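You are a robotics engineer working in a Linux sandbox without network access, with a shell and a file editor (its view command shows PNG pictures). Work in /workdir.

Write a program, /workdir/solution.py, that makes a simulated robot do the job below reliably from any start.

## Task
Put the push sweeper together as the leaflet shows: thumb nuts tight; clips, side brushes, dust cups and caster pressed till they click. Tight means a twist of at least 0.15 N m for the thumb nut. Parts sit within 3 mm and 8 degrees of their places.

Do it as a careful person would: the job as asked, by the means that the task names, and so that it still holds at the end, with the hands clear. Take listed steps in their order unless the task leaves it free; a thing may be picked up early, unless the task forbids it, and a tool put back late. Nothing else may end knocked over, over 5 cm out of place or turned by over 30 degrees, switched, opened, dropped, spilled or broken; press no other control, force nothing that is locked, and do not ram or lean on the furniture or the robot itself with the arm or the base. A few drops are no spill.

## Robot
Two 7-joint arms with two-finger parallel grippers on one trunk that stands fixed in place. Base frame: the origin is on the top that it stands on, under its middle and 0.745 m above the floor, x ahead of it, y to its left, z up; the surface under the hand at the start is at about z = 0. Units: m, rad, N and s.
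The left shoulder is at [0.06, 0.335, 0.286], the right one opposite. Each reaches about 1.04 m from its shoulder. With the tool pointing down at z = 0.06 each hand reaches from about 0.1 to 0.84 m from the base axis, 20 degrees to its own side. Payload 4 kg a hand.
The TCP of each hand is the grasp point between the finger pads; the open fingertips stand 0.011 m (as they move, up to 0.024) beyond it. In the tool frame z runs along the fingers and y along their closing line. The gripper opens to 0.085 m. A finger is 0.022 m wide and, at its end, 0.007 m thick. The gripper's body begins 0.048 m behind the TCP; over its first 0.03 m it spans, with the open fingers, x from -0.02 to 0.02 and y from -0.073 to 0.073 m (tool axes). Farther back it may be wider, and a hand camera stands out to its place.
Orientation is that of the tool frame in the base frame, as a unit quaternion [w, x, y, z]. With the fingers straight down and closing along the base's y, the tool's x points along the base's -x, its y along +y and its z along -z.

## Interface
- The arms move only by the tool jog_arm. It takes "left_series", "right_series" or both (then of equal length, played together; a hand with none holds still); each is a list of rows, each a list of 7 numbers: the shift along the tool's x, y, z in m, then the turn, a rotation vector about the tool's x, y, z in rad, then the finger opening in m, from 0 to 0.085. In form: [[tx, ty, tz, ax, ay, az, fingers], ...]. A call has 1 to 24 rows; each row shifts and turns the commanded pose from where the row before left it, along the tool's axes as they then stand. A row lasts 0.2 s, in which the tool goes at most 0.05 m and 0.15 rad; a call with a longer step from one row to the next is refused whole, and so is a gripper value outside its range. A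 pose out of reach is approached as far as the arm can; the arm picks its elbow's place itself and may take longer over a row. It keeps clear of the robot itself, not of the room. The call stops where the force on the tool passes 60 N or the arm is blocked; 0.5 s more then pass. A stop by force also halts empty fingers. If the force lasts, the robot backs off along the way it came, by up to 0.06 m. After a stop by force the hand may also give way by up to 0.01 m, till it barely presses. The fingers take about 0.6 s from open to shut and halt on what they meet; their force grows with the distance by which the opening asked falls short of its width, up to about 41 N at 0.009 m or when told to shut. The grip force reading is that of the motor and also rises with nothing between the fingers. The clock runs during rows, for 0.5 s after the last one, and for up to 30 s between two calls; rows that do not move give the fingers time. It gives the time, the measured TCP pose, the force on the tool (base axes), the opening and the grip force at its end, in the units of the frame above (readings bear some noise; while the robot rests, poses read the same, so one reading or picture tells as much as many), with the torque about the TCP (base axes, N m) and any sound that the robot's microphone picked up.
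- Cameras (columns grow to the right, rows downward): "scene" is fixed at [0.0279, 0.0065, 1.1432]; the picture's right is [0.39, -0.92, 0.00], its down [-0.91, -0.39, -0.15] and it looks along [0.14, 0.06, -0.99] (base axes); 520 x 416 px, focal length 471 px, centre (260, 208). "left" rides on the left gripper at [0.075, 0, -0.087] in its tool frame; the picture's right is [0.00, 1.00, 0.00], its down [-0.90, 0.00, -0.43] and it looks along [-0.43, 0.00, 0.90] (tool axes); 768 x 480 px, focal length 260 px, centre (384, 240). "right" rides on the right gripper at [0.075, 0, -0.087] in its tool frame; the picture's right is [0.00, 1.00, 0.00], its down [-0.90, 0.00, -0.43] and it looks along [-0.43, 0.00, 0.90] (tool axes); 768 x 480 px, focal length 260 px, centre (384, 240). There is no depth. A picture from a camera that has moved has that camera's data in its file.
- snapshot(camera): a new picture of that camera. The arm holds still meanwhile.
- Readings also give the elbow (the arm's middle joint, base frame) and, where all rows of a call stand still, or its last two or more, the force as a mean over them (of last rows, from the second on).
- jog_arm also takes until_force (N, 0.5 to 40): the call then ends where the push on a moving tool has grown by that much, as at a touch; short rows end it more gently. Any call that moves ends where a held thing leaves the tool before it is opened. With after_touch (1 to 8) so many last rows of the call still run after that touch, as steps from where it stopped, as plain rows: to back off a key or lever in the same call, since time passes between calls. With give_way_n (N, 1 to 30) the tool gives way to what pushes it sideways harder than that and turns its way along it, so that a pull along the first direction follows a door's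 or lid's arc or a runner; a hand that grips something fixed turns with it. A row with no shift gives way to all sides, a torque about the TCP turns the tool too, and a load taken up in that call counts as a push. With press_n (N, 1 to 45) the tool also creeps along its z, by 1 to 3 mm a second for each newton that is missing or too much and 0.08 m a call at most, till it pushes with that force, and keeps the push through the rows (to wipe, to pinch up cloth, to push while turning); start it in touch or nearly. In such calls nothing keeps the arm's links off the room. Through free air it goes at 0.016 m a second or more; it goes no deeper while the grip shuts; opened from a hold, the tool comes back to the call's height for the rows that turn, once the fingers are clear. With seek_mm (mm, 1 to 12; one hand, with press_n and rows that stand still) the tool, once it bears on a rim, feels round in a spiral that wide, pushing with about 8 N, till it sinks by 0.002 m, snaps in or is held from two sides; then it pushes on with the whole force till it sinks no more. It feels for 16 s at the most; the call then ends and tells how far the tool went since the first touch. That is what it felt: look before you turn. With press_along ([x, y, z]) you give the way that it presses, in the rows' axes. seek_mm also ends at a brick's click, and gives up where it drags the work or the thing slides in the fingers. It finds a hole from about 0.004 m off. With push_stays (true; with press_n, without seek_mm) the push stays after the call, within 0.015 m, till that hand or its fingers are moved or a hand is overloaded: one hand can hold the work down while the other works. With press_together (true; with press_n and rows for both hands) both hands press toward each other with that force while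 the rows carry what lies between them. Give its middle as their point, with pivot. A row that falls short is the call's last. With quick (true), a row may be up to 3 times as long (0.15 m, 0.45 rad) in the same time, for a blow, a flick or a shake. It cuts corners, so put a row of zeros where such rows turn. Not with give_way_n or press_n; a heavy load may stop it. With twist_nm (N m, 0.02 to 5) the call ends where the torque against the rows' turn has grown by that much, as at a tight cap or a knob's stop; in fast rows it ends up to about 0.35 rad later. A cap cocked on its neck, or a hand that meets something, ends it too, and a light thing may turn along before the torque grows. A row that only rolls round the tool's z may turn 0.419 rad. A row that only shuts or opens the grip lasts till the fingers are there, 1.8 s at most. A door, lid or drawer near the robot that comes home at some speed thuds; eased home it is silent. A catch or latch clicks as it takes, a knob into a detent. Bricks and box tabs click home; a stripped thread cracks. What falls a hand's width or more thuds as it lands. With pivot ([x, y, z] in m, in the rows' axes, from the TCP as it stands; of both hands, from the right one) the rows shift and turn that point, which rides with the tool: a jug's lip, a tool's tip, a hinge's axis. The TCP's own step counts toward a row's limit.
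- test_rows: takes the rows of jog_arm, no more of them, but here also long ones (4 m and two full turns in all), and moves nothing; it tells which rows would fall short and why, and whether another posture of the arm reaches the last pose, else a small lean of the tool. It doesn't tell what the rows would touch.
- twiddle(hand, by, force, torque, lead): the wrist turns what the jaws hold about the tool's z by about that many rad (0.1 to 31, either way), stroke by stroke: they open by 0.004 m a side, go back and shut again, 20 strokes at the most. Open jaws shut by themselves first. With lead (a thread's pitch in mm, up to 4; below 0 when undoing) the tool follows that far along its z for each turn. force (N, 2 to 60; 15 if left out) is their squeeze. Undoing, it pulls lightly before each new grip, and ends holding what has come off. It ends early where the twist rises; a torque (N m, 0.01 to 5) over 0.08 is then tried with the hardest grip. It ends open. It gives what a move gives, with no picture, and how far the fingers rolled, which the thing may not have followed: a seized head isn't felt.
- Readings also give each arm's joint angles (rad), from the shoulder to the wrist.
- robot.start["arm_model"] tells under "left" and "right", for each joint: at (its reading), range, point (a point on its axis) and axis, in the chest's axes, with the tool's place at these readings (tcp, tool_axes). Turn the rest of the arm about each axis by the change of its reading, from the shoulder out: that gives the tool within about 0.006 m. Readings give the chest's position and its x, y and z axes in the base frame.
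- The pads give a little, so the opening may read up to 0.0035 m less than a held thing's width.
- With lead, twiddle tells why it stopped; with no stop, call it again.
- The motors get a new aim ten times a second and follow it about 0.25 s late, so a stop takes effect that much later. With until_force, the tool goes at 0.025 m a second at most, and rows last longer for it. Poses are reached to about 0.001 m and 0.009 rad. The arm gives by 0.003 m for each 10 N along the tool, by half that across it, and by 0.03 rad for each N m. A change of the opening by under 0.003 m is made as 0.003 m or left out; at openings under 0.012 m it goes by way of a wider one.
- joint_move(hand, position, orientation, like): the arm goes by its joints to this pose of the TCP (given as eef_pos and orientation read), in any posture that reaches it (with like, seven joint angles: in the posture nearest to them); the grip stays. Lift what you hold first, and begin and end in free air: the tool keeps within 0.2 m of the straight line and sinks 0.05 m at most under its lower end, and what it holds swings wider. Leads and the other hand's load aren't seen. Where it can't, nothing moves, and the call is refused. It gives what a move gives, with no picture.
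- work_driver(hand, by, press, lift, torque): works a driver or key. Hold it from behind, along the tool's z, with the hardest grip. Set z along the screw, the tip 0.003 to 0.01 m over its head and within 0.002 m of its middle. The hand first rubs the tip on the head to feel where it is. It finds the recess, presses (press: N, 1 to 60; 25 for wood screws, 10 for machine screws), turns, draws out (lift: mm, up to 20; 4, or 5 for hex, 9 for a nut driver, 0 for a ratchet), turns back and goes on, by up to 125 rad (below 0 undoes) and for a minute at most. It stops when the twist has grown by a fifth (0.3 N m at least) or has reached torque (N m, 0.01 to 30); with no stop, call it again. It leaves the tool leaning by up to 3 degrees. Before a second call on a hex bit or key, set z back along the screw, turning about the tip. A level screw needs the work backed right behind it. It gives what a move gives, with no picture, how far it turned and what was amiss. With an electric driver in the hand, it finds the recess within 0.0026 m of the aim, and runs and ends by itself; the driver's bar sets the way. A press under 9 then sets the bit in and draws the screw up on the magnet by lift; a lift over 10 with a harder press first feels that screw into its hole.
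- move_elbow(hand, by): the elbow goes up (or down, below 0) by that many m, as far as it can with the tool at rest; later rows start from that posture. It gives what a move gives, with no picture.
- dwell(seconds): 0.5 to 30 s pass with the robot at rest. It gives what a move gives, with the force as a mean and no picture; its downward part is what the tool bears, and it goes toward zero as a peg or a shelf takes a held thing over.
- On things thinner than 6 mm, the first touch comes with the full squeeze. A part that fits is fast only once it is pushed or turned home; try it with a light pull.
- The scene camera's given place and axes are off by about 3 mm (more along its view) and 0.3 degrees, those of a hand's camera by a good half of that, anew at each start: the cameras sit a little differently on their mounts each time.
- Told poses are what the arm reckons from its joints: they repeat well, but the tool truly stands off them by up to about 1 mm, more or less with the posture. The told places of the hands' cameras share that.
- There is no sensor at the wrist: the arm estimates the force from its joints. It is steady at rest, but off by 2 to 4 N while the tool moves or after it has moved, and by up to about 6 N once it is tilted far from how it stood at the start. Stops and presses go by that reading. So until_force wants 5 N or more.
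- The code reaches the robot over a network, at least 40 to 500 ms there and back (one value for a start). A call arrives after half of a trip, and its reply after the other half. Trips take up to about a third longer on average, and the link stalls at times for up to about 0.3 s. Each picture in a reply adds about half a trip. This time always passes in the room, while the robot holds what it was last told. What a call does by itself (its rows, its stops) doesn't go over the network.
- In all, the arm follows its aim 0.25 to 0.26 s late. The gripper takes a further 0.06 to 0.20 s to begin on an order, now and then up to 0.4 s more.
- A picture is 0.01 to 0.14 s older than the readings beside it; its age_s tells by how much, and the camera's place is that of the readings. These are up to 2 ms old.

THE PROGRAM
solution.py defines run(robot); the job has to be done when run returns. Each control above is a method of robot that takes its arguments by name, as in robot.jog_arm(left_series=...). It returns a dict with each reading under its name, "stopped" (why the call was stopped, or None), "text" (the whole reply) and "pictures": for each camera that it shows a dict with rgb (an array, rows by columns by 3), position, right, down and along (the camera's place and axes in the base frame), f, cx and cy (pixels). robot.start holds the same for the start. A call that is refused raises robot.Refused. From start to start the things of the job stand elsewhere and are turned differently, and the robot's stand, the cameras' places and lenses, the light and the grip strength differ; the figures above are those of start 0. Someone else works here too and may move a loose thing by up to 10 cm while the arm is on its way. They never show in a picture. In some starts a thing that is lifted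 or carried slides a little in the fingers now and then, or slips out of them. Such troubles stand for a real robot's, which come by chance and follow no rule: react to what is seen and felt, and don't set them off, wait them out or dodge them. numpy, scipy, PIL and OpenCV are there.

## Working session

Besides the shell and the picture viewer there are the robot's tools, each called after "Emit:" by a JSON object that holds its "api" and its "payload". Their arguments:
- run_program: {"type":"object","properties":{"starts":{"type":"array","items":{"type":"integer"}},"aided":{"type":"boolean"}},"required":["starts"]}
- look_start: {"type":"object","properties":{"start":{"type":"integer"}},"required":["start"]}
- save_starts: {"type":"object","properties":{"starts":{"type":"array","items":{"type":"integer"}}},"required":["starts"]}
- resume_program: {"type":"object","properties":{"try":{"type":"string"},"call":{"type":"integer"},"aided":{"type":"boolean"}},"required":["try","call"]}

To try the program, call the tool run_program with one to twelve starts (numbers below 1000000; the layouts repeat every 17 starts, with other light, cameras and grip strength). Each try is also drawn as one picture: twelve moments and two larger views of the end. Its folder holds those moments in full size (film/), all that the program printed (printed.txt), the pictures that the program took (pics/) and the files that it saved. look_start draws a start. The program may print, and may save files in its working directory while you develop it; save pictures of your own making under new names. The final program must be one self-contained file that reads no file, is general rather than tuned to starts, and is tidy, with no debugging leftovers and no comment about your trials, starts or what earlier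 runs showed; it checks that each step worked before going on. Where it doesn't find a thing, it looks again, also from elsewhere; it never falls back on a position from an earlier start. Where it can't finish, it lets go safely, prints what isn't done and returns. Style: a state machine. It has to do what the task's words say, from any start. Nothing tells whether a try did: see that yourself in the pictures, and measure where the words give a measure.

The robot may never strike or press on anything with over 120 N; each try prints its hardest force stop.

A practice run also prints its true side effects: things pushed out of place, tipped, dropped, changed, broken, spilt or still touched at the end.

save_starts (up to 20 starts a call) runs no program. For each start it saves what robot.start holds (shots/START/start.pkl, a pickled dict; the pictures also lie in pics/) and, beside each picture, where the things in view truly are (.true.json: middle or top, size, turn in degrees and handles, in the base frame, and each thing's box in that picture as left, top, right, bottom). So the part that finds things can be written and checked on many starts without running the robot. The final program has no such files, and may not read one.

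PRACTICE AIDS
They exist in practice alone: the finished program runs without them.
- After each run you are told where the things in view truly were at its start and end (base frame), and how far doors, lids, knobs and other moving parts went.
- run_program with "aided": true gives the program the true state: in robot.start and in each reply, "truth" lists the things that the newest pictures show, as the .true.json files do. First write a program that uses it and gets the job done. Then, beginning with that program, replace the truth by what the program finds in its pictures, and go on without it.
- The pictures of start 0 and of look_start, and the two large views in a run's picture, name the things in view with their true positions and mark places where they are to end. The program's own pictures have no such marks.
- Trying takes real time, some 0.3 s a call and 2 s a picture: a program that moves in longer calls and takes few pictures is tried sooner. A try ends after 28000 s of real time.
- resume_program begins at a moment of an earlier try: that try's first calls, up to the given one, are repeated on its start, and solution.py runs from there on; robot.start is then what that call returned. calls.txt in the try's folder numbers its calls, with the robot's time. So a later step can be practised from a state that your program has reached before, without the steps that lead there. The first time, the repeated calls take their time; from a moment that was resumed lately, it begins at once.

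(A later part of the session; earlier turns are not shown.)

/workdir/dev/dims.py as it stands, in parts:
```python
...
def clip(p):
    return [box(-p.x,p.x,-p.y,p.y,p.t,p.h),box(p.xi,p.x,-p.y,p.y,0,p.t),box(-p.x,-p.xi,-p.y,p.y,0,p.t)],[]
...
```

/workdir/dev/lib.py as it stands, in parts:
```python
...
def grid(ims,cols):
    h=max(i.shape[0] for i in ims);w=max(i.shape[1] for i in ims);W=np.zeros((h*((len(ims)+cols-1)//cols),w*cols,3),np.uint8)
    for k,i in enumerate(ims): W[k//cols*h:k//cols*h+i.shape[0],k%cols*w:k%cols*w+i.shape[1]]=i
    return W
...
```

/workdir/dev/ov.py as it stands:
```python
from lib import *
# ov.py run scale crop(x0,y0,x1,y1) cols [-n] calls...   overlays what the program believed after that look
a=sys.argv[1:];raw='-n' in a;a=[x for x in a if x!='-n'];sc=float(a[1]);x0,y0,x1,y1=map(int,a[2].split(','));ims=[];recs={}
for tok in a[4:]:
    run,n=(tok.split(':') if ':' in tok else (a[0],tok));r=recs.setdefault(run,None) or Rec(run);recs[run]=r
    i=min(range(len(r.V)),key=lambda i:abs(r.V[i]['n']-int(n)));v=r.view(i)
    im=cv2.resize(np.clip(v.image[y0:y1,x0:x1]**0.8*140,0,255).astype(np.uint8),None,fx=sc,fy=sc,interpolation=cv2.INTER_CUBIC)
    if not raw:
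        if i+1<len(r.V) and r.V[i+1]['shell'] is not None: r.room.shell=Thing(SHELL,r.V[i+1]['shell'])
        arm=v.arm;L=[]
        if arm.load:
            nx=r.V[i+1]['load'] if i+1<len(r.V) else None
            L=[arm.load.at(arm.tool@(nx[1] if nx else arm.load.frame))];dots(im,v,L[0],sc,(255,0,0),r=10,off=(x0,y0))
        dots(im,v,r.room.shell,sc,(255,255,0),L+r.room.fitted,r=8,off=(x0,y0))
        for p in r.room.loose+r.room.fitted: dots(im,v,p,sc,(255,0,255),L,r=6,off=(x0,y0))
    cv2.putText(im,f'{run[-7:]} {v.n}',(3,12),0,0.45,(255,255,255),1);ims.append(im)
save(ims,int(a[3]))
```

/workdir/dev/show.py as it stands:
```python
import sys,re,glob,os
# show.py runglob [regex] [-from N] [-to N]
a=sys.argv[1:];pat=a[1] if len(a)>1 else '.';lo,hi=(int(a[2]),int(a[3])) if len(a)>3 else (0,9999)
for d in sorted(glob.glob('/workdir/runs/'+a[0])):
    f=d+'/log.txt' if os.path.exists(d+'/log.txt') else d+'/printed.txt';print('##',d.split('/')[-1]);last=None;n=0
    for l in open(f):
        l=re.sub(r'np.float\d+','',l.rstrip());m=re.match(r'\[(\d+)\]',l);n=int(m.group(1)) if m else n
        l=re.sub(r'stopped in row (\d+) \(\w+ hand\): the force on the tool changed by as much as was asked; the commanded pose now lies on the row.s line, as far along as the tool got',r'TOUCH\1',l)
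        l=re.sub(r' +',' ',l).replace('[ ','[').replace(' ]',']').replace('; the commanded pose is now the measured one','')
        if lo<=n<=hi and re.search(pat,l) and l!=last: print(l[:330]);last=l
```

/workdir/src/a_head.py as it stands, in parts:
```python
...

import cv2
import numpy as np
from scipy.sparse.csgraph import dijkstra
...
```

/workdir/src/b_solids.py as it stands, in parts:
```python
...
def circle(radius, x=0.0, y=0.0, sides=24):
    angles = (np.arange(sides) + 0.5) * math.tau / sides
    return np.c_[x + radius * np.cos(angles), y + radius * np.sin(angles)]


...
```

```bash
cd /workdir; python dev/show.py '013_start[24]' 'PLAN|press|twiddle|  nut| nut |!!|placed' | grep -v "^\[3[0-9]\] \[" | cut -c1-200
```

```text
## 013_start2
[35] PLAN small gear right 0.92 [0.006 0.09 0.011] [0.526 -0.184 0.01] tilt 0
[115] placed 0.81 [-0.35 -0.09 0.69] [-0.3 -0.2 -2.7]
[115] PLAN small gear right 1.21 [0.006 -0.09 0.011] [0.224 0.367 0.01] tilt 10
[139] placed 0.79 [-0.22 -0.12 0.34] [-0.1 0.2 0.5]
[139] PLAN middle gear right 0.66 [0.028 -0.076 0.011] [0.28 -0.224 0.01] tilt 10
[196] placed 0.85 [0. 0.05 0.17] [-0.1 0.5 0.6]
[196] PLAN middle gear left 2.47 [0.028 0.076 0.011] [0.091 0.427 0.01] tilt 30
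[220] placed 0.86 [0.01 -0.03 0.27] [-0.1 0.3 -0.]
[220] PLAN large gear left 0.49 [0.061 0.087 0.011] [0.386 0.355 0.019] tilt 0
[274] placed 0.8 [-0.08 0.29 0.04] [1.4 -0.4 0.6]
[274] PLAN large gear left 0.8 [0.061 -0.087 0.011] [0.141 -0.014 0.019] tilt 10
[298] placed 0.8 [-0.5 -0.11 0.16] [-0.7 1.5 0.4]
[298] PLAN comb left 3.61 staged [0.07 0.509 0.019] tilt 45
[339] PLAN roller left 0.53 [-0.019 0. 0.031] [0.452 -0.086 0.033] tilt 10
[396] placed 0.7 [-0.64 -0.64 2.21] [-0.4 0.4 0.1]
[396] PLAN wheel right 0.37 [-0.019 -0.112 0.031] [0.452 -0.195 0.033] tilt 0
[451] placed 0.75 [-0.07 0.08 -1.01] [-0.6 -0. -0.8]
[451] PLAN wheel right 1.41 [-0.019 0.112 0.031] [0.449 -0.246 0.033] tilt 10
[475] placed 0.67 [-0.24 -0.01 1.23] [0. -0. -0.4]
[475] PLAN clip left 0.25 [-0.019 -0.086 0.029] [0.449 0.351 0.008] tilt 0
[527] press 15 at [0.35 -3.6 4.14] F [-1.6 0.4 16.1] []
[528] press 25 at [0.46 -4.32 2.64] F [-1.4 0.3 24.6] []
[529] press 35 at [0.85 -4.36 1.73] F [-0.8 2. 34.4] []
[530] press 45 at [1.14 -5.2 -0.97] F [-3.9 3.6 45.7] []
[535] placed 0.45 [0.09 -0.03 2.01] [0.2 0.2 -0.4]
[535] PLAN clip right 2.54 [-0.019 0.086 0.029] [0.143 0.208 0.008] tilt 20
[547] !! setback: joint_move was refused: it found no way there; nothing moved
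[551] !! setback: no grasp on the cover can be reached
[551] PLAN thumb nut left 0.26 [0.061 0.027 0.037] [0.514 0.414 0.008] tilt 0
[570] twiddle at [0.21 0.44 2.55] F [-1.2 -2.9 0.3] ['fingers rolled: 3.665', 'strokes: 2', 'stopped: the grip shut on nothing']
[571] nut 0.53 [0. 0.02 6.84] [0. -0. 0.]
[575] placed 0.18 [-0.02 -0.12 -2.57] [0.1 -0.2 -0.9]
[575] PLAN thumb nut right 0.36 [0.061 -0.027 0.037] [0.379 -0.171 0.008] tilt 0
[580] !! setback: no grasp on the thumb nut can be reached
[580] PLAN side brush left 0.27 [0.061 0.087 0.039] [0.483 0.571 0.008] tilt 0
[631] press 15 at [0.89 0.09 1.11] F [-1.2 -1.5 14.8] []
[632] press 25 at [0.59 0.12 -0.59] F [-2.1 -2.6 24.] ['heard: snap']
[637] placed 0.83 [-0.01 0.15 0.1] [-0.5 0.5 0.3]
[637] PLAN side brush left 1.05 [0.061 -0.087 0.039] [0.184 -0.187 0.008] tilt 0
[656] press 15 at [0.66 -1.03 1.05] F [-0.6 -1.4 13.3] []
[657] press 25 at [1.64 -1.24 -0.75] F [-3.7 1.2 26.1] ['heard: snap']
[662] placed 0.78 [-0.56 0.18 -0.06] [-0.1 -0.7 0.2]
[662] !! setback: no grasp on the caster can be reached
[662] PLAN dust cup right 0.75 [-0.069 0.064 0.004] [0.296 -0.137 0.017] tilt 0
[713] press 15 at [-0.55 0.57 0.71] F [-0.1 -3.8 13.8] []
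[714] press 25 at [-0.46 2.67 -0.19] F [-2.4 -6.3 23.2] ['heard: snap']
[719] placed 0.95 [-0.08 0.03 -0.27] [-0.2 -0.1 -0.]
[719] !! setback: no grasp on the dust cup can be reached
## 013_start4
[35] PLAN small gear right 0.56 [0.006 0.09 0.011] [0.335 -0.247 0.01] tilt 0
[114] placed 0.68 [0.06 0.01 0.31] [0.3 0.4 -4.1]
[114] PLAN small gear left 0.94 [0.006 -0.09 0.011] [0.326 0.344 0.01] tilt 10
[140] placed 0.73 [0.11 0.11 0.21] [0.1 0.2 0.6]
[140] PLAN middle gear left 0.47 [0.028 0.076 0.011] [0.415 0.303 0.01] tilt 0
[193] placed 0.88 [-0.05 -0.15 0.74] [-0.2 -0.3 1.2]
[193] PLAN middle gear right 2.32 [0.028 -0.076 0.011] [0.129 -0.24 0.01] tilt 30
[218] placed 0.76 [0.02 -0.19 0.53] [-0.7 0.8 -0.2]
[218] PLAN large gear left 2.87 [0.061 0.087 0.011] [0.16 0.418 0.019] tilt 30
[225] !! setback: the large gear is no longer where it was
[229] PLAN large gear right 4.37 staged [0.122 0.498 0.019] tilt 45
[251] PLAN large gear right 0.49 [0.061 -0.087 0.011] [0.36 -0.27 0.019] tilt 0
[304] placed 0.64 [0.07 -0.07 0.5] [-0.5 1.1 0.5]
[304] !! setback: no grasp on the large gear can be reached
[304] PLAN comb left 0.44 [0.016 0. 0.004] [0.315 0.226 0.018] tilt 0
[358] placed 0.83 [0.04 -0.27 -0.16] [-0.2 0.5 0.1]
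[358] PLAN roller right 2.02 [-0.019 0. 0.031] [0.461 -0.293 0.021] tilt 10
[363] PLAN roller right 2.02 [-0.019 0. 0.031] [0.451 -0.289 0.033] tilt 10
[418] placed 0.65 [-0.04 -0.13 1.2] [0.4 0.1 -0.]
[418] PLAN wheel right 0.36 [-0.019 0.112 0.031] [0.31 -0.18 0.033] tilt 10
[425] !! setback: the wheel is not in the fingers
[429] PLAN wheel right 0.62 [-0.019 0.112 0.031] [0.369 -0.144 0.026] tilt 10
[436] !! setback: the wheel is not in the fingers
[442] !! setback: no grasp on the wheel can be reached
[442] PLAN clip left 0.23 [-0.019 0.086 0.029] [0.432 0.245 0.008] tilt 0
[494] press 15 at [-0.13 -0.55 0.69] F [-2.2 2.1 14.5] []
[495] press 25 at [0.39 -1.31 -2.21] F [-3.3 2.8 26.3] []
[496] press 35 at [0.07 -1.47 -4.81] F [-3.8 5.1 34.2] ['heard: snap']
[501] placed 0.74 [-0.05 -0.01 0.93] [1.9 -0.3 0.8]
[501] PLAN clip right 4.3 staged [0.164 -0.336 0.008] tilt 45
[508] PLAN clip right 4.41 staged [0.164 -0.337 0.008] tilt 45
[520] !! setback: joint_move was refused: it found no way there; nothing moved
[524] PLAN clip right 0.43 [-0.019 -0.086 0.029] [0.396 -0.193 0.008] tilt 10
[527] !! setback: no grasp on the clip can be reached
[527] PLAN cover right 0.82 [0.061 0. 0.032] [0.46 -0.07 0.013] tilt 10
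[580] placed 0.89 [-0.25 0.74 0.92] [-0.5 -0. 0.]
[580] PLAN thumb nut right 0.26 [0.061 -0.027 0.037] [0.333 -0.471 0.008] tilt 0
[583] PLAN thumb nut right 0.52 [0.061 -0.027 0.037] [0.258 0.169 0.008] tilt 0
[601] twiddle at [-0.45 0.84 9.03] F [0.2 -0.4 0.1] ['fingers rolled: 9.006', 'strokes: 4']
[602] nut 0.67 [-0.06 0.09 4.9] [-0.1 0. -0.]
[603] twiddle at [-1.98 0.89 7.65] F [1.3 0.1 -0.1] ['fingers rolled: 9.006', 'strokes: 4']
[604] nut 0.55 [0.03 -0. 3.66] [0.2 -0.2 -0.]
[605] twiddle at [-4.39 2.78 6.42] F [0.6 -0.2 -0.2] ['fingers rolled: 9.006', 'strokes: 4']
[606] nut 0.56 [-0. 0.03 2.51] [0.2 -0.1 -0.]
[607] twiddle at [-4.13 -0.79 4.66] F [0. -0.2 -0.5] ['fingers rolled: 9.006', 'strokes: 4']
[608] nut 0.69 [-0.1 0.01 0.48] [0.2 0.1 -0.]
[609] twiddle at [3.17 2.87 2.24] F [0.7 0.2 0.4] ['fingers rolled: 9.006', 'strokes: 4']
[610] nut 0.66 [0.05 0.11 2.67] [0.8 0.8 -0.]
[611] twiddle at [0.72 3.64 2.53] F [0.6 0.2 -0.4] ['fingers rolled: 9.006', 'strokes: 8']
[612] nut 0.78 [-0.1 -0.09 -0.34] [0.2 0.3 0.]
[613] twiddle at [-9.29 -0.61 3.22] F [0.8 -0.1 0.6] ['fingers rolled: 0.157', 'strokes: 2', 'stopped: the twist at the wrist rose to the torque asked for']
[614] nut 0.11 [-0.02 -0.02 2.41] [-0.1 -0. -0.]
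[618] placed 0.22 [0.01 0. -1.18] [-0.4 -0.1 -0.9]
[620] PLAN thumb nut right 0.28 [0.061 0.027 0.037] [0.333 -0.471 0.008] tilt 0
[637] twiddle at [-0.32 1.19 3.16] F [0.1 -0.5 0.3] ['fingers rolled: 3.142', 'strokes: 2', 'stopped: the grip shut on nothing']
[638] nut 0.2 [0.03 -0.01 -1.3] [0. 0. -0.]
[642] placed 0.15 [0.01 -0.08 3.09] [-0.2 0.3 -0.3]
[642] PLAN side brush left 0.29 [0.061 0.087 0.039] [0.455 0.125 0.008] tilt 0
[643] !! setback: joint_move was refused: it found no way there; nothing moved
[645] PLAN side brush right 0.51 [0.061 -0.087 0.039] [0.455 0.125 0.008] tilt 0
[650] PLAN side brush left 0.53 [0.061 0.087 0.039] [0.255 -0.284 0.008] tilt 0
[702] press 15 at [0.43 -0.4 -1.25] F [-2.1 2.7 14.2] []
[703] press 25 at [1.07 -1.16 -4.55] F [-4.4 2.9 23.3] []
[704] press 35 at [1.49 -1.43 -4.75] F [-4.8 4.8 36.1] []
[705] press 45 at [2.1 -1.5 -4.85] F [-6. 5.9 45.1] []
[710] placed 0.71 [0.57 0.61 -1.06] [1.9 -3.2 0.5]
[712] PLAN side brush right 4.78 staged [0.502 0.129 0.008] tilt 45
[735] PLAN side brush right 0.47 [0.061 -0.087 0.039] [0.219 0.182 0.008] tilt 0
[756] press 15 at [0.42 0.01 1.49] F [-0.6 -2.2 15.8] []
[757] press 25 at [0.32 0.01 0.09] F [-3. -1.5 26.6] ['heard: snap']
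[762] placed 0.62 [0.05 0.38 -0.58] [-0.2 0.5 -1.3]
[762] !! setback: no grasp on the caster can be reached
[762] PLAN dust cup left 0.55 [-0.069 -0.064 0.004] [0.365 0.167 0.017] tilt 0
[814] press 15 at [0.51 -1. 4.12] F [-0.7 4.6 16.3] []
[815] press 25 at [-0.89 -1. 1.52] F [-3.8 7. 24.9] []
[816] press 35 at [-2.2 -2.49 -4.48] F [-6.1 7.3 33.3] []
[817] press 45 at [-1.49 -4.04 -10.38] F [-6.3 9.4 45.4] []
[822] placed 0.95 [-0.03 0.08 0.57] [-0.1 -0.2 -0.6]
[822] !! setback: no grasp on the dust cup can be reached
```

```bash
cd /workdir; python dev/show.py '013_start[57]' 'PLAN|press|twiddle|  nut| nut |!!|placed' | grep -v "^\[3[0-9]\] \[" | cut -c1-200
```

```text
## 013_start5
[37] PLAN small gear right 0.38 [0.006 -0.09 0.011] [0.362 -0.199 0.01] tilt 0
[42] !! setback: the small gear is no longer where it was
[46] PLAN small gear left 0.57 [0.006 0.09 0.011] [0.278 -0.22 0.01] tilt 0
[58] !! setback: the left arm was stopped: stopped (left hand): the held thing left the tool
[62] PLAN small gear left 3.21 staged [0.076 0.45 0.01] tilt 30
[82] PLAN small gear right 0.41 [0.006 -0.09 0.011] [0.38 -0.131 0.01] tilt 0
[132] placed 0.8 [0.05 0.17 0.16] [-0. 0.5 0.4]
[132] PLAN middle gear right 0.58 [0.028 -0.076 0.011] [0.306 -0.298 0.01] tilt 10
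[185] placed 0.84 [0.07 0.1 0.27] [-0. 0.3 1.9]
[185] PLAN middle gear left 2.37 [0.028 0.076 0.011] [0.165 0.295 0.01] tilt 30
[210] placed 0.8 [-0.05 -0.05 0.65] [0.3 0.8 0.9]
[210] PLAN large gear left 0.52 [0.061 0.087 0.011] [0.326 0.386 0.019] tilt 10
[264] placed 0.54 [-0.19 -0.09 2.1] [1. 0.6 0.7]
[264] PLAN large gear right 0.69 [0.061 -0.087 0.011] [0.588 -0.279 0.019] tilt 10
[289] placed 0.8 [0.1 0.16 0.32] [0.8 -0.5 0.8]
[289] PLAN comb left 0.23 [0.016 0. 0.004] [0.37 0.512 0.018] tilt 0
[343] placed 0.78 [-0.31 -0.16 -0.15] [-0.1 0.6 0.5]
[343] PLAN roller right 1.51 [-0.019 0. 0.031] [0.448 -0.179 0.033] tilt 10
[419] placed 0.24 [-0.19 -0.1 -1.41] [-0.2 0.1 -1.1]
[419] PLAN wheel right 0.32 [-0.019 -0.112 0.031] [0.433 -0.335 0.033] tilt 0
[424] PLAN wheel left 0.33 [-0.019 0.112 0.031] [0.388 -0.006 0.026] tilt 0
[428] PLAN wheel right 1.23 [-0.019 -0.112 0.031] [0.414 -0.437 0.033] tilt 10
[482] placed 0.84 [-1.2 0.03 -7.26] [0.1 -0.4 -1.3]
[482] PLAN wheel right 0.49 [-0.019 0.112 0.031] [0.442 -0.396 0.033] tilt 0
[505] placed 0.47 [0.05 0.18 0.65] [-1.4 -0. 1.3]
[505] PLAN clip left 0.82 [-0.019 0.086 0.029] [0.203 -0.249 0.008] tilt 10
[558] press 15 at [0.45 -0.38 -30.81] F [-2.7 0.4 14.3] []
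[559] press 25 at [1.07 -0.57 -31.31] F [-4.4 0.8 24.5] []
[560] press 35 at [1.67 -2.18 -35.6] F [-4.1 -1.3 33.1] []
[561] press 45 at [2.23 -2.18 -36.99] F [-4.7 0.5 44.7] []
[566] placed 0.17 [0.05 -0.09 0.69] [-0.3 0.3 -0.7]
[566] PLAN clip right 1.94 [-0.019 -0.086 0.029] [0.206 0.431 0.008] tilt 20
[589] press 15 at [0.11 4.49 -9.56] F [-0.6 3.7 14.7] []
[590] press 25 at [0.14 0.38 -27.95] F [-1.4 -2.9 15.] []
[591] press 35 at [0.32 1. -28.15] F [-2.4 -4.3 34.6] []
[592] press 45 at [0.46 1.7 -28.25] F [-3. -5.6 44.2] []
[597] placed 0.18 [-0.01 -0.05 -1.15] [-0.5 -0.3 -2.3]
[597] !! setback: no grasp on the cover can be reached
[597] PLAN thumb nut left 0.33 [0.061 0.027 0.037] [0.224 0.566 0.008] tilt 0
[603] PLAN thumb nut left 0.5 [0.061 0.027 0.037] [0.258 -0.309 0.008] tilt 0
[613] !! setback: the fingers met something on their way to the thumb nut
[617] PLAN thumb nut left 0.8 [0.061 0.027 0.037] [0.258 -0.31 0.008] tilt 0
[621] !! setback: no grasp on the thumb nut can be reached
[621] PLAN side brush right 0.43 [0.061 -0.087 0.039] [0.266 0.288 0.008] tilt 0
[637] !! setback: the side brush has slipped out
[641] PLAN side brush right 0.69 [0.061 0.087 0.039] [0.598 -0.434 0.008] tilt 10
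[661] press 15 at [0.4 -0.76 -35.38] F [0. -0.4 2.2] []
[662] press 25 at [0.61 -0.15 -38.28] F [-3.7 -6.8 25.8] []
[663] press 35 at [0.84 0.37 -39.38] F [-6. -8.3 34.2] []
[664] press 45 at [1.24 1.82 -42.28] F [-7.3 -11.6 44.8] []
[669] placed 0.08 [0.03 -0.03 -0.19] [-0.4 -0.4 0.]
[669] !! setback: no grasp on the caster can be reached
[669] !! setback: no grasp on the dust cup can be reached
## 013_start7
[34] PLAN small gear left 0.55 [0.006 -0.09 0.011] [0.166 -0.094 0.01] tilt 0
[115] placed 0.77 [-0.08 -0.17 0.71] [0.3 0. -1.7]
[115] PLAN small gear right 1.4 [0.006 0.09 0.011] [0.064 0.153 0.01] tilt 10
[142] placed 0.82 [-0.11 -0.15 1.06] [0.1 0.1 1.8]
[142] PLAN middle gear left 0.48 [0.028 -0.076 0.011] [0.371 0.456 0.01] tilt 0
[198] placed 0.78 [0.21 -0.28 0.71] [0.3 0.1 3.6]
[198] !! setback: no grasp on the middle gear can be reached
[198] PLAN large gear left 0.76 [0.061 0.087 0.011] [0.024 -0.147 0.019] tilt 10
[255] placed 0.66 [0.09 0.13 0.39] [-0.2 0.8 -0.5]
[255] PLAN large gear left 1.28 [0.061 -0.087 0.011] [0.119 0.492 0.019] tilt 20
[267] !! setback: the large gear has slipped out
[271] PLAN comb left 1.1 [0.016 0. 0.004] [0.353 0.62 0.018] tilt 10
[328] placed 0.74 [0.01 -0.11 -0.13] [-0. 0.1 -0.2]
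[328] PLAN roller right 1.76 [-0.019 0. 0.031] [0.392 -0.125 0.033] tilt 10
[334] PLAN roller right 1.72 [-0.019 0. 0.031] [0.393 -0.124 0.033] tilt 10
[339] PLAN roller right 1.69 [-0.019 0. 0.031] [0.394 -0.123 0.033] tilt 10
[344] PLAN roller right 1.73 [-0.019 0. 0.031] [0.398 -0.129 0.021] tilt 10
[349] PLAN roller right 1.73 [-0.019 0. 0.031] [0.393 -0.124 0.033] tilt 10
[402] placed 0.72 [0.42 0.37 1.19] [0.2 -0.1 0.]
[402] PLAN wheel right 0.34 [-0.019 -0.112 0.031] [0.395 -0.281 0.033] tilt 0
[456] placed 0.67 [-0.19 0.23 0.6] [-0.5 -0. 0.6]
[456] PLAN wheel right 0.46 [-0.019 0.112 0.031] [0.398 -0.231 0.033] tilt 0
[480] placed 0.7 [-0.03 0.33 -1.23] [-1.2 0.1 -0.6]
[480] PLAN clip right 0.31 [-0.019 -0.086 0.029] [0.497 -0.386 0.008] tilt 0
[531] press 15 at [0.18 0.66 2.07] F [-2.3 0.2 14.8] []
[532] press 25 at [-0.09 1.54 -3.44] F [-1.6 -2.9 23.5] ['heard: snap']
[537] placed 0.71 [0.02 -0.09 2.81] [-1.4 -0.4 0.5]
[537] !! setback: no grasp on the clip can be reached
[537] PLAN cover left 0.98 [0.061 0. 0.032] [0.399 0.072 0.013] tilt 10
[543] PLAN cover left 0.7 [0.061 0. 0.032] [0.399 0.095 0.013] tilt 0
[546] PLAN cover left 0.73 [0.061 0. 0.032] [0.399 0.133 0.013] tilt 0
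[549] PLAN cover left 0.72 [0.061 0. 0.032] [0.399 0.111 0.013] tilt 0
[560] !! setback: the cover has slipped out
[564] PLAN thumb nut left 0.33 [0.061 -0.027 0.037] [0.334 0.392 0.008] tilt 0
[581] twiddle at [-1.59 0.1 4.27] F [-0.7 -0.6 0.8] ['fingers rolled: 3.142', 'strokes: 2', 'stopped: the grip shut on nothing']
[582] nut 0.0 [-0.01 -0. 4.04] [0. 0. 0.]
[586] placed 0.16 [0.01 -0.24 -2.35] [0.2 0.3 0.4]
[586] PLAN thumb nut right 0.36 [0.061 0.027 0.037] [0.317 -0.151 0.008] tilt 0
[605] twiddle at [-0.9 -0.79 3.07] F [-0.4 0.1 1.5] ['fingers rolled: 9.006', 'strokes: 4']
[606] nut 0.72 [-0.07 0.03 5.3] [0.2 0.1 0.]
[607] twiddle at [-0.79 1.78 1.71] F [0.2 -1.3 0.] ['fingers rolled: 9.006', 'strokes: 4']
[608] nut 0.78 [-0.14 -0.06 3.89] [0. -0.1 -0.]
[609] twiddle at [-0.88 -2.83 -0.19] F [-1.4 1.3 1.] ['fingers rolled: 9.006', 'strokes: 4']
[610] nut 0.74 [-0.12 -0.16 2.5] [0.2 -0.3 -0.]
[611] twiddle at [-0.78 -1.46 -0.47] F [-1.4 1.1 0.9] ['fingers rolled: 9.006', 'strokes: 5']
[612] nut 0.76 [-0. 0.05 0.84] [-0.2 -0.4 -0.]
[613] twiddle at [-1.58 -0.72 -1.13] F [0. 0.6 0.1] ['fingers rolled: 7.557', 'strokes: 5', 'stopped: the twist at the wrist rose to the torque asked for']
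[614] nut 0.74 [-0.14 -0.29 0.27] [0.4 -0.1 0.]
[618] placed 0.76 [-0.17 -0.34 0.13] [0.7 -0.2 0.8]
[618] PLAN side brush left 0.48 [0.061 0.087 0.039] [0.335 0.307 0.008] tilt 10
[623] PLAN side brush left 3.15 [0.061 0.087 0.039] [0.146 -0.418 0.008] tilt 20
[625] !! setback: joint_move was refused: it found no way there; nothing moved
[629] PLAN side brush left 4.95 [0.061 0.087 0.039] [0.146 -0.418 0.008] tilt 20
[630] !! setback: joint_move was refused: it found no way there; nothing moved
[634] PLAN side brush left 6.47 staged [0.146 -0.418 0.008] tilt 45
[654] PLAN side brush right 0.36 [0.061 -0.087 0.039] [0.252 -0.137 0.008] tilt 0
[706] press 15 at [-0.61 0.03 -40.64] F [-3.2 -1.1 6.5] []
[707] press 25 at [-0.28 0.76 -43.84] F [-5. -4.5 24.] []
[708] press 35 at [-0.19 0.87 -43.94] F [-6.6 -7.1 34.5] []
[709] press 45 at [-0.19 0.87 -43.94] F [-7.5 -8.5 45.] []
[714] placed 0.04 [0.05 -0.09 -0.34] [-0.4 0.2 -0.4]
[714] !! setback: no grasp on the side brush can be reached
[714] !! setback: no grasp on the caster can be reached
[714] PLAN dust cup left 3.64 staged [0.148 0.617 0.017] tilt 0
[733] PLAN dust cup right 2.19 [-0.069 0.064 0.004] [0.26 -0.13 0.017] tilt 10
[783] !! setback: the dust cup has slipped out
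[787] !! setback: no grasp on the dust cup can be reached
```

```bash
cd /workdir; python dev/show.py '013_start5' '.' 343 422 | cut -c1-170 | head -90
```

```text
## 013_start5
[343] shell 0.74 [0.01 -0.2 -0.17] [0. -0. 0.]
[343] placed 0.78 [-0.31 -0.16 -0.15] [-0.1 0.6 0.5]
[343] CHOOSE 593.9
[343] PLAN roller right 1.51 [-0.019 0. 0.031] [0.448 -0.179 0.033] tilt 10
[343] PICK 593.9
[347] notice ['wheel0.50']
[347] seen 0.53 [0. 0. 0.] [0. 0. 0.]
[349] close 0.58 [-0.64 0.33 0.37] [0. 0. 1.4]
[350] down [-0.76 -0.79 0.57] [0.3 -0.5 0.2] [0. 0.1 1.4]
[351] width 42.2 43.5 [-0.4 0.4 0.9]
[352] load 0.55 [0.92 -0.04 -0.61] [-0. 0.7 0.4] 42.2
[353] ALIGN 615.8
[357] load 0.62 [0.37 -0.38 0.01] [0.1 2.1 0.3] 41.9
[357] shell 0.81 [-2.76 -2.41 -0.55] [0.2 -0.1 0.]
[359] load 0.57 [-0.12 -0.21 -0.1] [-0. -0.9 -0.2] 41.9
[359] shell 0.77 [-0.06 -0.33 0.02] [0. -0.1 -0.]
[360] INSERT 626.6
[362] probe roller [-1.04 -0.56] got [-0.08 -2.13] z 0.58 [-5.7 1.7 26.1]
[363] load 0.38 [-1.37 0.04 -3.43] [-0. -7.4 -0.1] 42.2
[363] shell 0.76 [0.24 -0.05 -0.22] [-0. 0. -0.1]
[365] probe roller [0.6 0.51] got [0.11 -0.04] z -0.03 [-8.7 -0.3 27.6]
[366] load 0.39 [-1.04 0.1 -3.32] [-0. -5.9 -0.] 42.9
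[366] shell 0.8 [1.56 -0.53 0.19] [0. 0.1 -0.6]
[368] probe roller [-0.26 0.99] got [0.63 1.19] z -0.82 [-7.1 2.5 25.1]
[369] load 0.38 [-0.21 -0. -3.44] [0. -5.1 -0.2] 42.9
[369] shell 0.84 [2.06 0.64 0.17] [-0. 0.1 -0.8]
[371] probe roller [-1.24 0.79] got [-1.47 1.11] z -0.78 [-6.5 3.1 24.4]
[372] load 0.48 [0.72 0.17 -4.16] [0. -6.4 -0.2] 42.9
[372] shell 0.85 [2. -1.1 -0.] [0. 0. -0.9]
[374] probe roller [0.78 -0.32] got [-0.09 0.43] z -0.36 [-4.4 1. 24.7]
[375] load 0.62 [3.29 0.13 -3.93] [-0. -8.9 0.] 42.9
[375] shell 0.86 [2.21 -0.15 -0.11] [-0. 0.1 -0.9]
[377] probe roller [0.19 -0.68] got [1.11 -1.86] z -0.87 [-3.5 5.6 22.6]
[378] load 0.59 [1.88 0.04 -5.24] [0. -8.6 -0.] 42.9
[378] shell 0.89 [-0.03 -0.3 0.07] [-0.1 0.1 -0.]
[380] probe roller [-1.01 -0.47] got [-2.65 1.74] z -0.81 [2. 1.2 20.3]
[381] load 0.62 [2.34 0.07 -4.23] [-0. -6.5 0.] 42.2
[381] shell 0.88 [2.98 -3.12 0.29] [0. 0.1 -1.5]
[383] probe roller [0.08 -0.19] got [1.01 -2.21] z -0.43 [-3.9 1.8 19.]
[384] load 0.55 [1.33 -0.02 -0.88] [0.1 -3.6 -0.1] 42.2
[384] shell 0.9 [-0.33 0.16 -0.19] [0. 0. -0.]
[386] probe roller [0.67 -0.81] got [1.38 -0.78] z -1.41 [-4.7 4.7 18.]
[387] load 0.64 [2.35 0.03 -1.82] [-0.2 -4.6 0.2] 42.2
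[387] shell 0.9 [-1.75 0.12 -0.15] [0. 0. -2.7]
[389] probe roller [0.46 -0.98] got [3.87 3.77] z -0.57 [-2.6 -5.2 22.7]
[390] load 0.68 [0.42 -0.03 -2.07] [0. -2. -0.] 42.2
[390] shell 0.91 [3.38 3.96 0.18] [-0. -0. -1.9]
[392] probe roller [0. 0.] got [3.58 1.7] z -0.15 [-3.7 -4.2 25.8]
[394] probe roller [-0.08 0.07] got [4.13 1.99] z -0.35 [-5.2 -4.5 25.9]
[396] probe roller [-0.07 0.07] got [4.32 2.76] z -1.45 [-2.6 -6. 30.4]
[398] probe roller [-0.07 0.07] got [5.01 2.53] z -1.55 [-2.5 -4.2 30.]
[400] probe roller [-0.07 0.07] got [5.06 2.59] z -1.55 [-2. -2.2 34.4]
[402] probe roller [-0.07 0.07] got [5.14 2.56] z -1.55 [-1.9 -1.9 35.8]
[404] probe roller [-0.07 0.07] got [5.15 2.47] z -1.55 [0.1 1.1 34.9]
[406] probe roller [-0.07 0.07] got [5.11 2.26] z -1.55 [2.8 1.6 36.4]
[408] probe roller [-0.07 0.07] got [4.9 2.04] z -1.45 [0.6 4. 35.6]
[410] probe roller [-0.08 0.07] got [4.71 2.] z -1.65 [1.5 4.8 40.1]
[412] probe roller [-0.08 0.07] got [4.45 2.16] z -1.75 [0.8 4.3 44.1]
[413] load 0.66 [0.26 -0.07 0.] [0.2 -0.6 -0.2] 42.2
[413] shell 0.9 [0.8 7.18 -0.15] [0. 0. -2.5]
[414] down at [0.46 0.25 7.63] F [-1.6 2.4 0.4] ['']
[415] load 0.65 [0.75 -0.02 -0.8] [0. -1.4 -0.] 42.2
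[415] shell 0.91 [0.02 0.05 0.26] [-0. 0. -0.1]
[415] CHECK 689.0
[419] shell 0.58 [-15.03 -11.1 -0.38] [0.1 0.1 -8.3]
[419] placed 0.24 [-0.19 -0.1 -1.41] [-0.2 0.1 -1.1]
[419] CHOOSE 692.7
[419] PLAN wheel right 0.32 [-0.019 -0.112 0.031] [0.433 -0.335 0.033] tilt 0
[419] PICK 692.7
```

```bash
cd /workdir; python dev/show.py '013_start7' '.' 618 680 | cut -c1-170 | head -70
```

```text
## 013_start7
[618] shell 0.13 [0. 0. 0.] [0. 0. 0.]
[618] placed 0.76 [-0.17 -0.34 0.13] [0.7 -0.2 0.8]
[618] CHOOSE 1359.5
[618] PLAN side brush left 0.48 [0.061 0.087 0.039] [0.335 0.307 0.008] tilt 10
[618] PICK 1359.5
[623] notice ['side 0.81', 'cover0.39']
[623] CHOOSE 1375.5
[623] PLAN side brush left 3.15 [0.061 0.087 0.039] [0.146 -0.418 0.008] tilt 20
[623] PICK 1375.5
[625] !! setback: joint_move was refused: it found no way there; nothing moved
[625] RECOVER 1386.1
[629] notice []
[629] CHOOSE 1390.0
[629] PLAN side brush left 4.95 [0.061 0.087 0.039] [0.146 -0.418 0.008] tilt 20
[629] PICK 1390.0
[630] !! setback: joint_move was refused: it found no way there; nothing moved
[630] RECOVER 1395.0
[634] notice []
[634] CHOOSE 1398.1
[634] PLAN side brush left 6.47 staged [0.146 -0.418 0.008] tilt 45
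[634] PICK 1398.1
[638] notice ['side 0.89', 'dust 0.38', 'caste0.49']
[638] seen 0.89 [-2.7 -0.29 0.] [0. 0. 0.3]
[640] close 0.92 [-0.08 0.25 0.19] [-0. 0. -0.]
[641] down [0.07 0.3 0.32] [0.1 0.2 -0.] [-0.6 0.3 2.4]
[642] width 27.599999999999998 33.0 [-0.8 0.2 2.4]
[643] load 0.88 [-0.4 0.42 -0.15] [-0.1 0.5 0.2] 27.6
[644] SET_ASIDE 1423.5
[649] load 0.86 [-2.54 -0.24 2.85] [0.2 3.1 -0.4] 27.6
[651] set down None [0.63 0.94 0.7] [0.2 -0.1 0.] [-3. 0.3 -1.2]
[654] notice ['side 0.98', 'large0.64', 'cover0.64']
[654] CHOOSE 1448.7
[654] PLAN side brush right 0.36 [0.061 -0.087 0.039] [0.252 -0.137 0.008] tilt 0
[654] PICK 1448.7
[660] notice ['side 0.88']
[660] seen 0.88 [-1.18 0.54 -0.] [0. -0. -0.3]
[662] close 0.84 [0.33 -0.41 -0.35] [-0. 0. 0.]
[663] down [-0.23 0.14 -0.64] [0.2 -0.3 0.2] [1.3 -0.5 0.7]
[664] width 28.099999999999998 32.2 [1.1 -0.9 0.6]
[665] load 0.74 [-0.3 0.04 0.17] [0.1 0.1 -0.2] 28.1
[666] ALIGN 1480.0
[668] load 0.75 [-1.34 -0.05 1.55] [0.1 0.2 0.1] 28.1
[668] shell 0.09 [0. 0. 0.] [0. 0. 0.]
[670] load 0.76 [0.17 -0.04 -0.21] [0. 0. 0.] 28.1
[670] shell 0.1 [0. 0. 0.] [0. 0. 0.]
[671] INSERT 1487.6
[673] probe side brush [-1.47 -0.22] got [-1.92 -0.13] z -3.79 [0.1 0.2 2.1]
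[674] load 0.74 [-0.48 -0.23 -0.01] [0. -0.4 -0.2] 28.1
[674] shell 0.12 [0. 0. 0.] [0. 0. 0.]
[676] probe side brush [0.43 -1.46] got [0.29 -1.34] z -3.26 [0.5 -0.3 1.1]
[677] load 0.76 [0.74 0.05 -0.1] [0. 0.3 0.2] 28.1
[677] shell 0.1 [0. 0. 0.] [0. 0. 0.]
[679] probe side brush [-1.11 0.63] got [-1.31 1.2] z -3.8 [0. -0.3 1.4]
[680] load 0.76 [0.04 -0.04 -0.05] [-0. 0.1 -0.] 28.1
[680] shell 0.11 [0. 0. 0.] [0. 0. 0.]
```

```bash
cd /workdir; python dev/show.py '013_start7' 'shell|twid|nut|cover|!!' 540 618 | cut -c1-170 | head -70; cd dev; python ov.py 013_start7 1 100,60,668,480 3 553 557 560 582 606 614 618 668 714
```

```text
## 013_start7
[543] notice ['cover0.65']
[543] PLAN cover left 0.7 [0.061 0. 0.032] [0.399 0.095 0.013] tilt 0
[546] notice ['cover0.68']
[546] PLAN cover left 0.73 [0.061 0. 0.032] [0.399 0.133 0.013] tilt 0
[549] notice ['cover0.60']
[549] PLAN cover left 0.72 [0.061 0. 0.032] [0.399 0.111 0.013] tilt 0
[552] notice ['cover0.64']
[560] !! setback: the cover has slipped out
[564] notice ['cover0.59']
[564] PLAN thumb nut left 0.33 [0.061 -0.027 0.037] [0.334 0.392 0.008] tilt 0
[575] shell 0.83 [0.83 0.9 0.15] [0.2 0. 0.]
[577] shell 0.82 [-0.22 0.28 0.07] [-0. 0. -0.]
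[580] shell 0.8 [0.15 -0.25 -0.05] [-0. 0. 0.]
[581] twiddle at [-1.59 0.1 4.27] F [-0.7 -0.6 0.8] ['fingers rolled: 3.142', 'strokes: 2', 'stopped: the grip shut on nothing']
[582] nut 0.0 [-0.01 -0. 4.04] [0. 0. 0.]
[586] shell 0.8 [-0.05 0.18 -0.22] [-0. -0. 0.1]
[586] PLAN thumb nut right 0.36 [0.061 0.027 0.037] [0.317 -0.151 0.008] tilt 0
[599] shell 0.89 [-2.37 -1.25 -0.11] [-0. -0. 0.1]
[601] shell 0.9 [0.18 0.03 -0.02] [0. -0. 0.]
[604] shell 0.89 [0.57 0. 0.22] [-0. 0. -0.1]
[605] twiddle at [-0.9 -0.79 3.07] F [-0.4 0.1 1.5] ['fingers rolled: 9.006', 'strokes: 4']
[606] nut 0.72 [-0.07 0.03 5.3] [0.2 0.1 0.]
[607] twiddle at [-0.79 1.78 1.71] F [0.2 -1.3 0.] ['fingers rolled: 9.006', 'strokes: 4']
[608] nut 0.78 [-0.14 -0.06 3.89] [0. -0.1 -0.]
[609] twiddle at [-0.88 -2.83 -0.19] F [-1.4 1.3 1.] ['fingers rolled: 9.006', 'strokes: 4']
[610] nut 0.74 [-0.12 -0.16 2.5] [0.2 -0.3 -0.]
[611] twiddle at [-0.78 -1.46 -0.47] F [-1.4 1.1 0.9] ['fingers rolled: 9.006', 'strokes: 5']
[612] nut 0.76 [-0. 0.05 0.84] [-0.2 -0.4 -0.]
[613] twiddle at [-1.58 -0.72 -1.13] F [0. 0.6 0.1] ['fingers rolled: 7.557', 'strokes: 5', 'stopped: the twist at the wrist rose to the torque asked for']
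[614] nut 0.74 [-0.14 -0.29 0.27] [0.4 -0.1 0.]
[618] shell 0.13 [0. 0. 0.] [0. 0. 0.]
```

View /workdir/v/a.png

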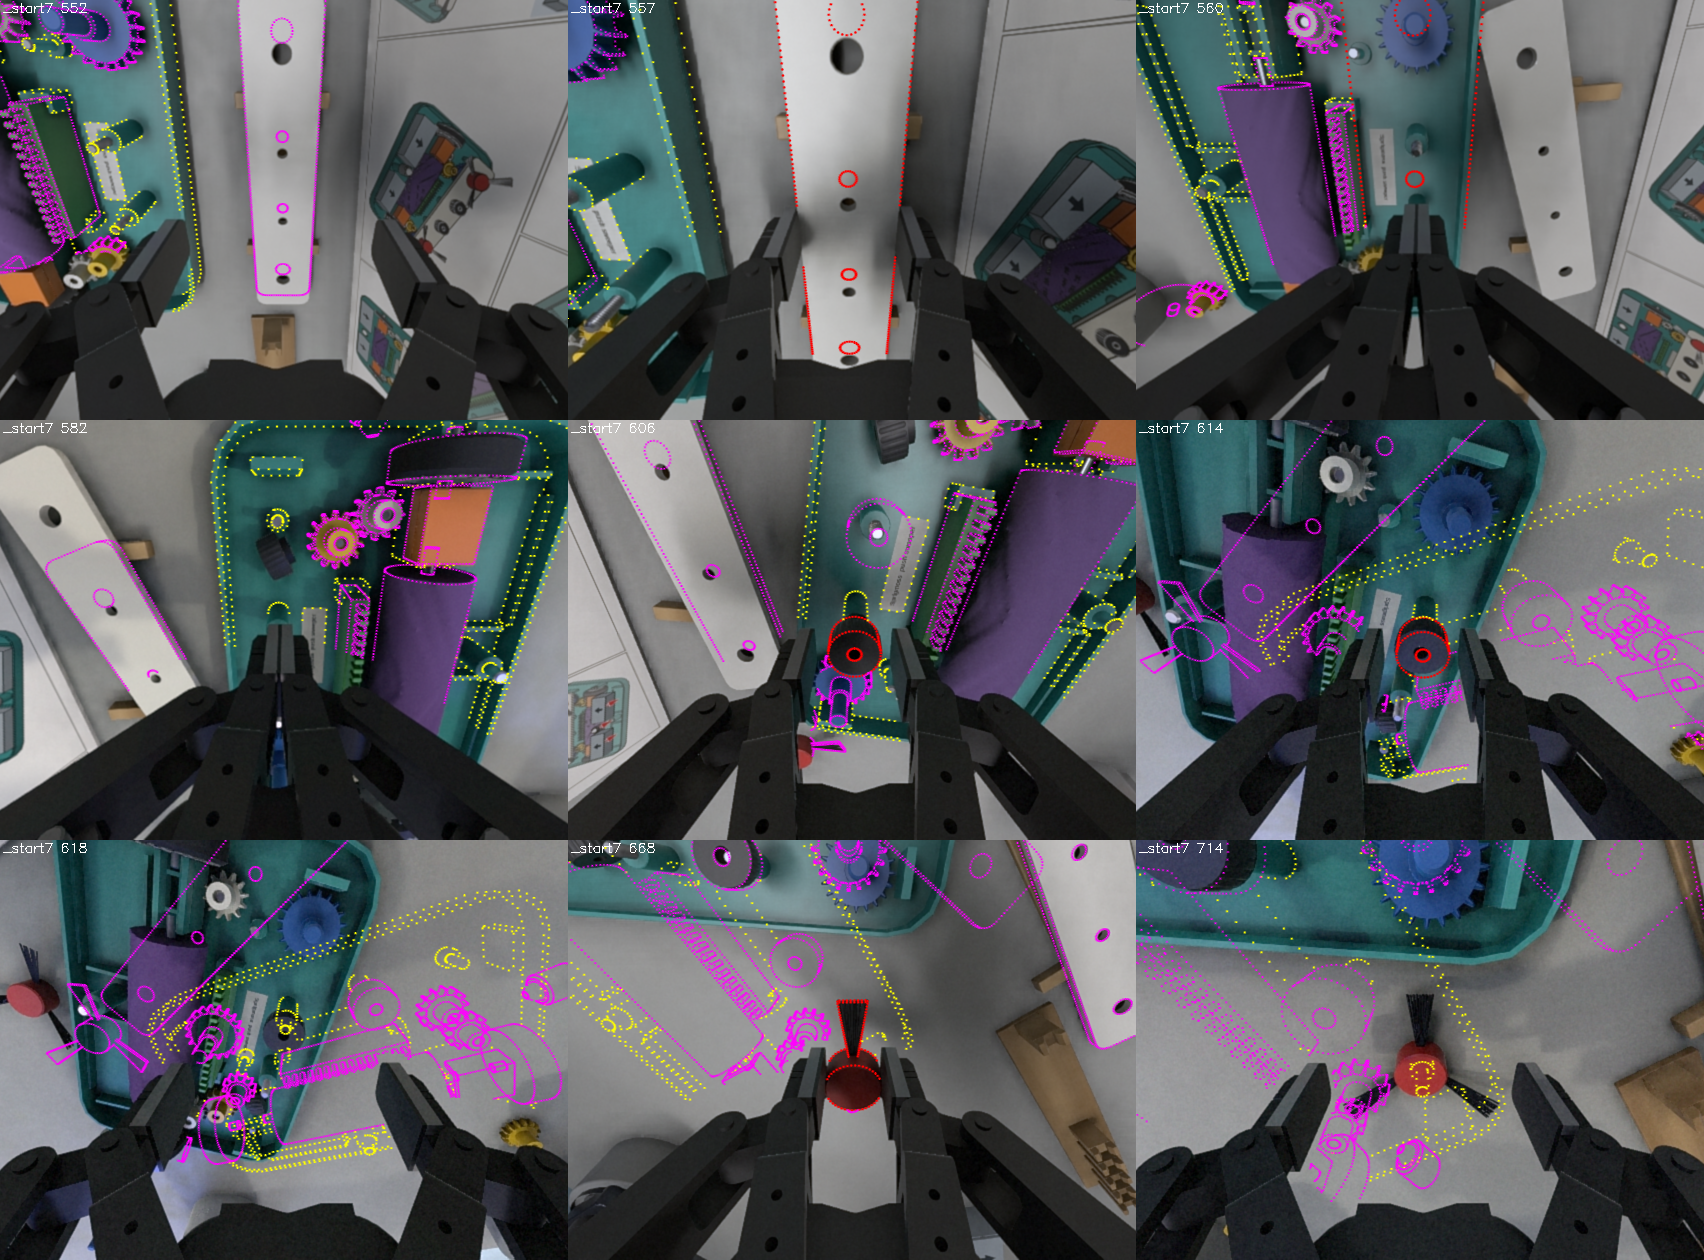

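```bash
cd /workdir; cat > dev/t11.py <<'E'
import re,glob,numpy as np,collections
import matplotlib; matplotlib.use('Agg')
import matplotlib.pyplot as plt
D=collections.defaultdict(list)
for d in sorted(glob.glob('/workdir/runs/013_*')):
    for l in open(d+'/log.txt'):
        m=re.match(r'\[(\d+)\]\s+probe (\D+) \[(.*?)\] got \[(.*?)\] z (\S+) \[(.*?)\]',l)
        if m:
            n=int(m[1]);s=int(d[-1])
            if s==5 and n>360 or s==7 and n>612: continue
            D[m[2]].append([s,*map(float,m[3].split()),*map(float,m[4].split()),float(m[5]),float(m[6].split()[2])])
f,ax=plt.subplots(3,4,figsize=(16,11))
for a,(k,v) in zip(ax.flat,D.items()):
    v=np.array(v);c=a.scatter(v[:,1],v[:,2],c=np.clip(v[:,6],0,25),cmap='jet',vmin=0,vmax=25);a.set_title(k);a.set_xlim(-2,2);a.set_ylim(-2,2);a.grid()
    for r in v:a.text(r[1],r[2],str(int(r[0])),fontsize=7)
plt.tight_layout();plt.savefig('/workdir/v/a.png',dpi=80)
E
python dev/t11.py; python dev/show.py '013_start*' 'down at' | cut -c1-70 | paste - - - | head -40
```

```text
## 013_start1	[109] down at [0.13 0.05 1.63] F [0.1 2.3 9.] ['']	[155] down at [0.35 -0.49 0.67] F [-0.1 1.6 4.8] ['']
[211] down at [-0.28 0.34 -0.16] F [0. 0.9 2.5] ['']	[244] down at [0.2 -0.35 -0.45] F [-0.5 0.1 1.5] ['']	[286] down at [0.31 -0.86 2.86] F [-1.2 2.2 5.7] ['']
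[342] down at [0.49 0.17 -0.21] F [0.1 0.5 0.9] ['']	[398] down at [0.2 0.78 2.08] F [0.7 1.7 6.6] ['']	[454] down at [-0.11 0.05 0.38] F [-1.2 0.8 5.4] ['']
[523] down at [0.52 -0.36 1.14] F [-0.5 2.2 3.5] ['']	[579] down at [-0.19 -0.19 0.17] F [-0.7 1.1 4.8] ['']	[606] down at [0.59 -0.58 9.41] F [-1. -0.7 4.2] ['']
[663] down at [-0. -0.17 -1.11] F [0. 0.4 -0.3] ['']	[691] down at [-0.24 -0.08 0.14] F [-0.1 -0.1 4.7] ['']	[748] down at [-0.06 -0.4 4.9] F [-0.8 1.8 8.9] ['']
## 013_start2	[110] down at [-0.02 0.75 1.03] F [-0.8 -0.2 4.2] ['']	[134] down at [0.24 0.12 0.39] F [-1. -1. 3.2] ['']
[191] down at [-0.8 0.38 -1.09] F [-0.5 -1. 3.1] ['']	[215] down at [-0.4 0. 0.27] F [0.3 -1.8 5.9] ['']	[269] down at [0.36 0.18 3.07] F [-1.2 -1.4 0.9] ['']
[293] down at [-0. -0.04 0.16] F [-1. 0. 4.] ['']	[391] down at [-0.17 0.33 1.28] F [-2.2 -2.1 2.3] ['']	[446] down at [0.01 -0.17 -0.04] F [-0.2 -0.5 0.2] ['']
[470] down at [0.65 0.26 -0.19] F [-1.4 -1.5 3.5] ['']	[526] down at [0.07 -3.37 4.34] F [-1.1 -1.2 5.9] ['']	[568] down at [0.45 -0.44 7.2] F [-0.8 -0.4 -0.4] ['']
[630] down at [0.19 0.17 1.41] F [-0.4 -1.7 7.1] ['']	[655] down at [0.6 -0.72 1.25] F [0.8 -1.6 6.6] ['']	[712] down at [-0.67 0.38 1.21] F [-0.3 -0.8 4.7] ['']
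## 013_start4	[109] down at [-0.28 -0.38 -0.76] F [0.6 0.9 0.8] ['']	[135] down at [-0.33 0.22 0.39] F [0.3 0.8 2.9] ['']
[188] down at [0.35 0.01 0.61] F [0.8 0. 3.1] ['']	[213] down at [-0.32 0.03 0.3] F [-1.9 -0.6 2.3] ['']	[299] down at [-0.01 0.21 1.89] F [-2.2 1. 6.4] ['']
[353] down at [0.35 -0.13 -0.25] F [-0.3 -0.1 2.2] ['']	[413] down at [-0.3 0.12 2.75] F [1.1 0.5 0.8] ['']	[493] down at [-0.31 -0.33 0.79] F [-0.8 0.9 6.4] ['']
[575] down at [0.1 -0.44 1.34] F [1.8 1.4 2.3] ['']	[599] down at [0.38 -0.07 12.74] F [0.2 0. 0.8] ['']	[635] down at [0.55 -0.68 7.] F [1.7 0.5 0.7] ['']
[701] down at [-0. 0.08 -1.05] F [0.9 0.4 1.2] ['']	[755] down at [0.43 -0.19 1.69] F [0.7 -1.4 8.2] ['']	[813] down at [0.36 -0.31 4.52] F [-0.2 0.3 0.7] ['']
## 013_start5	[127] down at [0.12 0.07 0.77] F [-0.2 -1.2 7.] ['']	[180] down at [0.46 -0.04 1.] F [-0.4 -1.3 6.6] ['']
[205] down at [-0.43 -0.29 -0.2] F [0.6 -0.2 1.8] ['']	[259] down at [-0.25 -0.26 6.63] F [0. -0.8 0.] ['']	[284] down at [0.31 -0.33 0.18] F [1.4 1.4 0.7] ['']
[338] down at [0.5 0.4 -0.22] F [0.8 -0.9 0.7] ['']	[414] down at [0.46 0.25 7.63] F [-1.6 2.4 0.4] ['']	[477] down at [0.94 -0.14 -2.17] F [-0.5 1.5 1.2] ['']
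[500] down at [-0.43 0.78 -0.22] F [-0.5 1. 0.8] ['']	[557] down at [0.15 -0.33 -1.21] F [0. -1.6 -1.1] ['']	[588] down at [0. -0.7 -0.85] F [-0.3 2. -0.4] ['']
[660] down at [-0.43 -0.57 -1.29] F [0.4 0.8 0.8] ['']	## 013_start7	[110] down at [-0.93 -0.47 1.74] F [-1.2 -0.4 3.8] ['']
[137] down at [0.85 0.58 1.61] F [1.7 -1.6 4.] ['']	[193] down at [0.26 0.06 1.72] F [-2.1 -1.6 7.7] ['']	[250] down at [0.42 -0.29 0.76] F [-2.8 0.2 3.4] ['']
[323] down at [-0.36 0.04 -0.26] F [-1.5 -0.9 0.1] ['']	[397] down at [0.02 0.47 2.24] F [-1.1 -1. 8.] ['']	[451] down at [0.4 -1.01 0.55] F [-1. -1. 0.8] ['']
[475] down at [0.76 0.46 0.65] F [-0.8 -1.9 5.8] ['']	[530] down at [-0.01 0.55 2.17] F [-0.2 0.6 7.8] ['']	[579] down at [-0.62 0.83 6.58] F [-1.6 -0.8 0.] ['']
[603] down at [0.47 -0.47 7.02] F [0.2 0. -1.3] ['']	[705] down at [-0.47 -0.42 -1.44] F [-0.8 1.3 1.1] ['']	Traceback (most recent call last):
  File "/workdir/dev/t11.py", line 2, in <module>
    import matplotlib; matplotlib.use('Agg')
    ^^^^^^^^^^^^^^^^^
ModuleNotFoundError: No module named 'matplotlib'
```

```bash
cd /workdir; python - <<'E'
import re
s=open('dev/t11.py').read()
s=s.replace("import matplotlib; matplotlib.use('Agg')\nimport matplotlib.pyplot as plt\n","import cv2\n")
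s=s[:s.index("f,ax=")]+'''
im=np.full((3*330,4*330,3),255,np.uint8)
for i,(k,v) in enumerate(D.items()):
    ox,oy=i%4*330+165,i//4*330+165
    for r in (0.5,1,1.5): cv2.circle(im,(ox,oy),int(r*80),(200,200,200),1)
    cv2.putText(im,k,(ox-160,oy-150),0,0.5,(0,0,0),1)
    for r in v:
        col=(0,160,0) if r[6]<7 else (0,160,255) if r[6]<12 else (0,0,220)
        cv2.putText(im,str(int(r[0])),(int(ox+r[1]*80)-4,int(oy+r[2]*80)+4),0,0.45,col,2)
cv2.imwrite('/workdir/v/a.png',im)
'''
open('dev/t11.py','w').write(s)
E
python dev/t11.py
```

```text
(no output)
```

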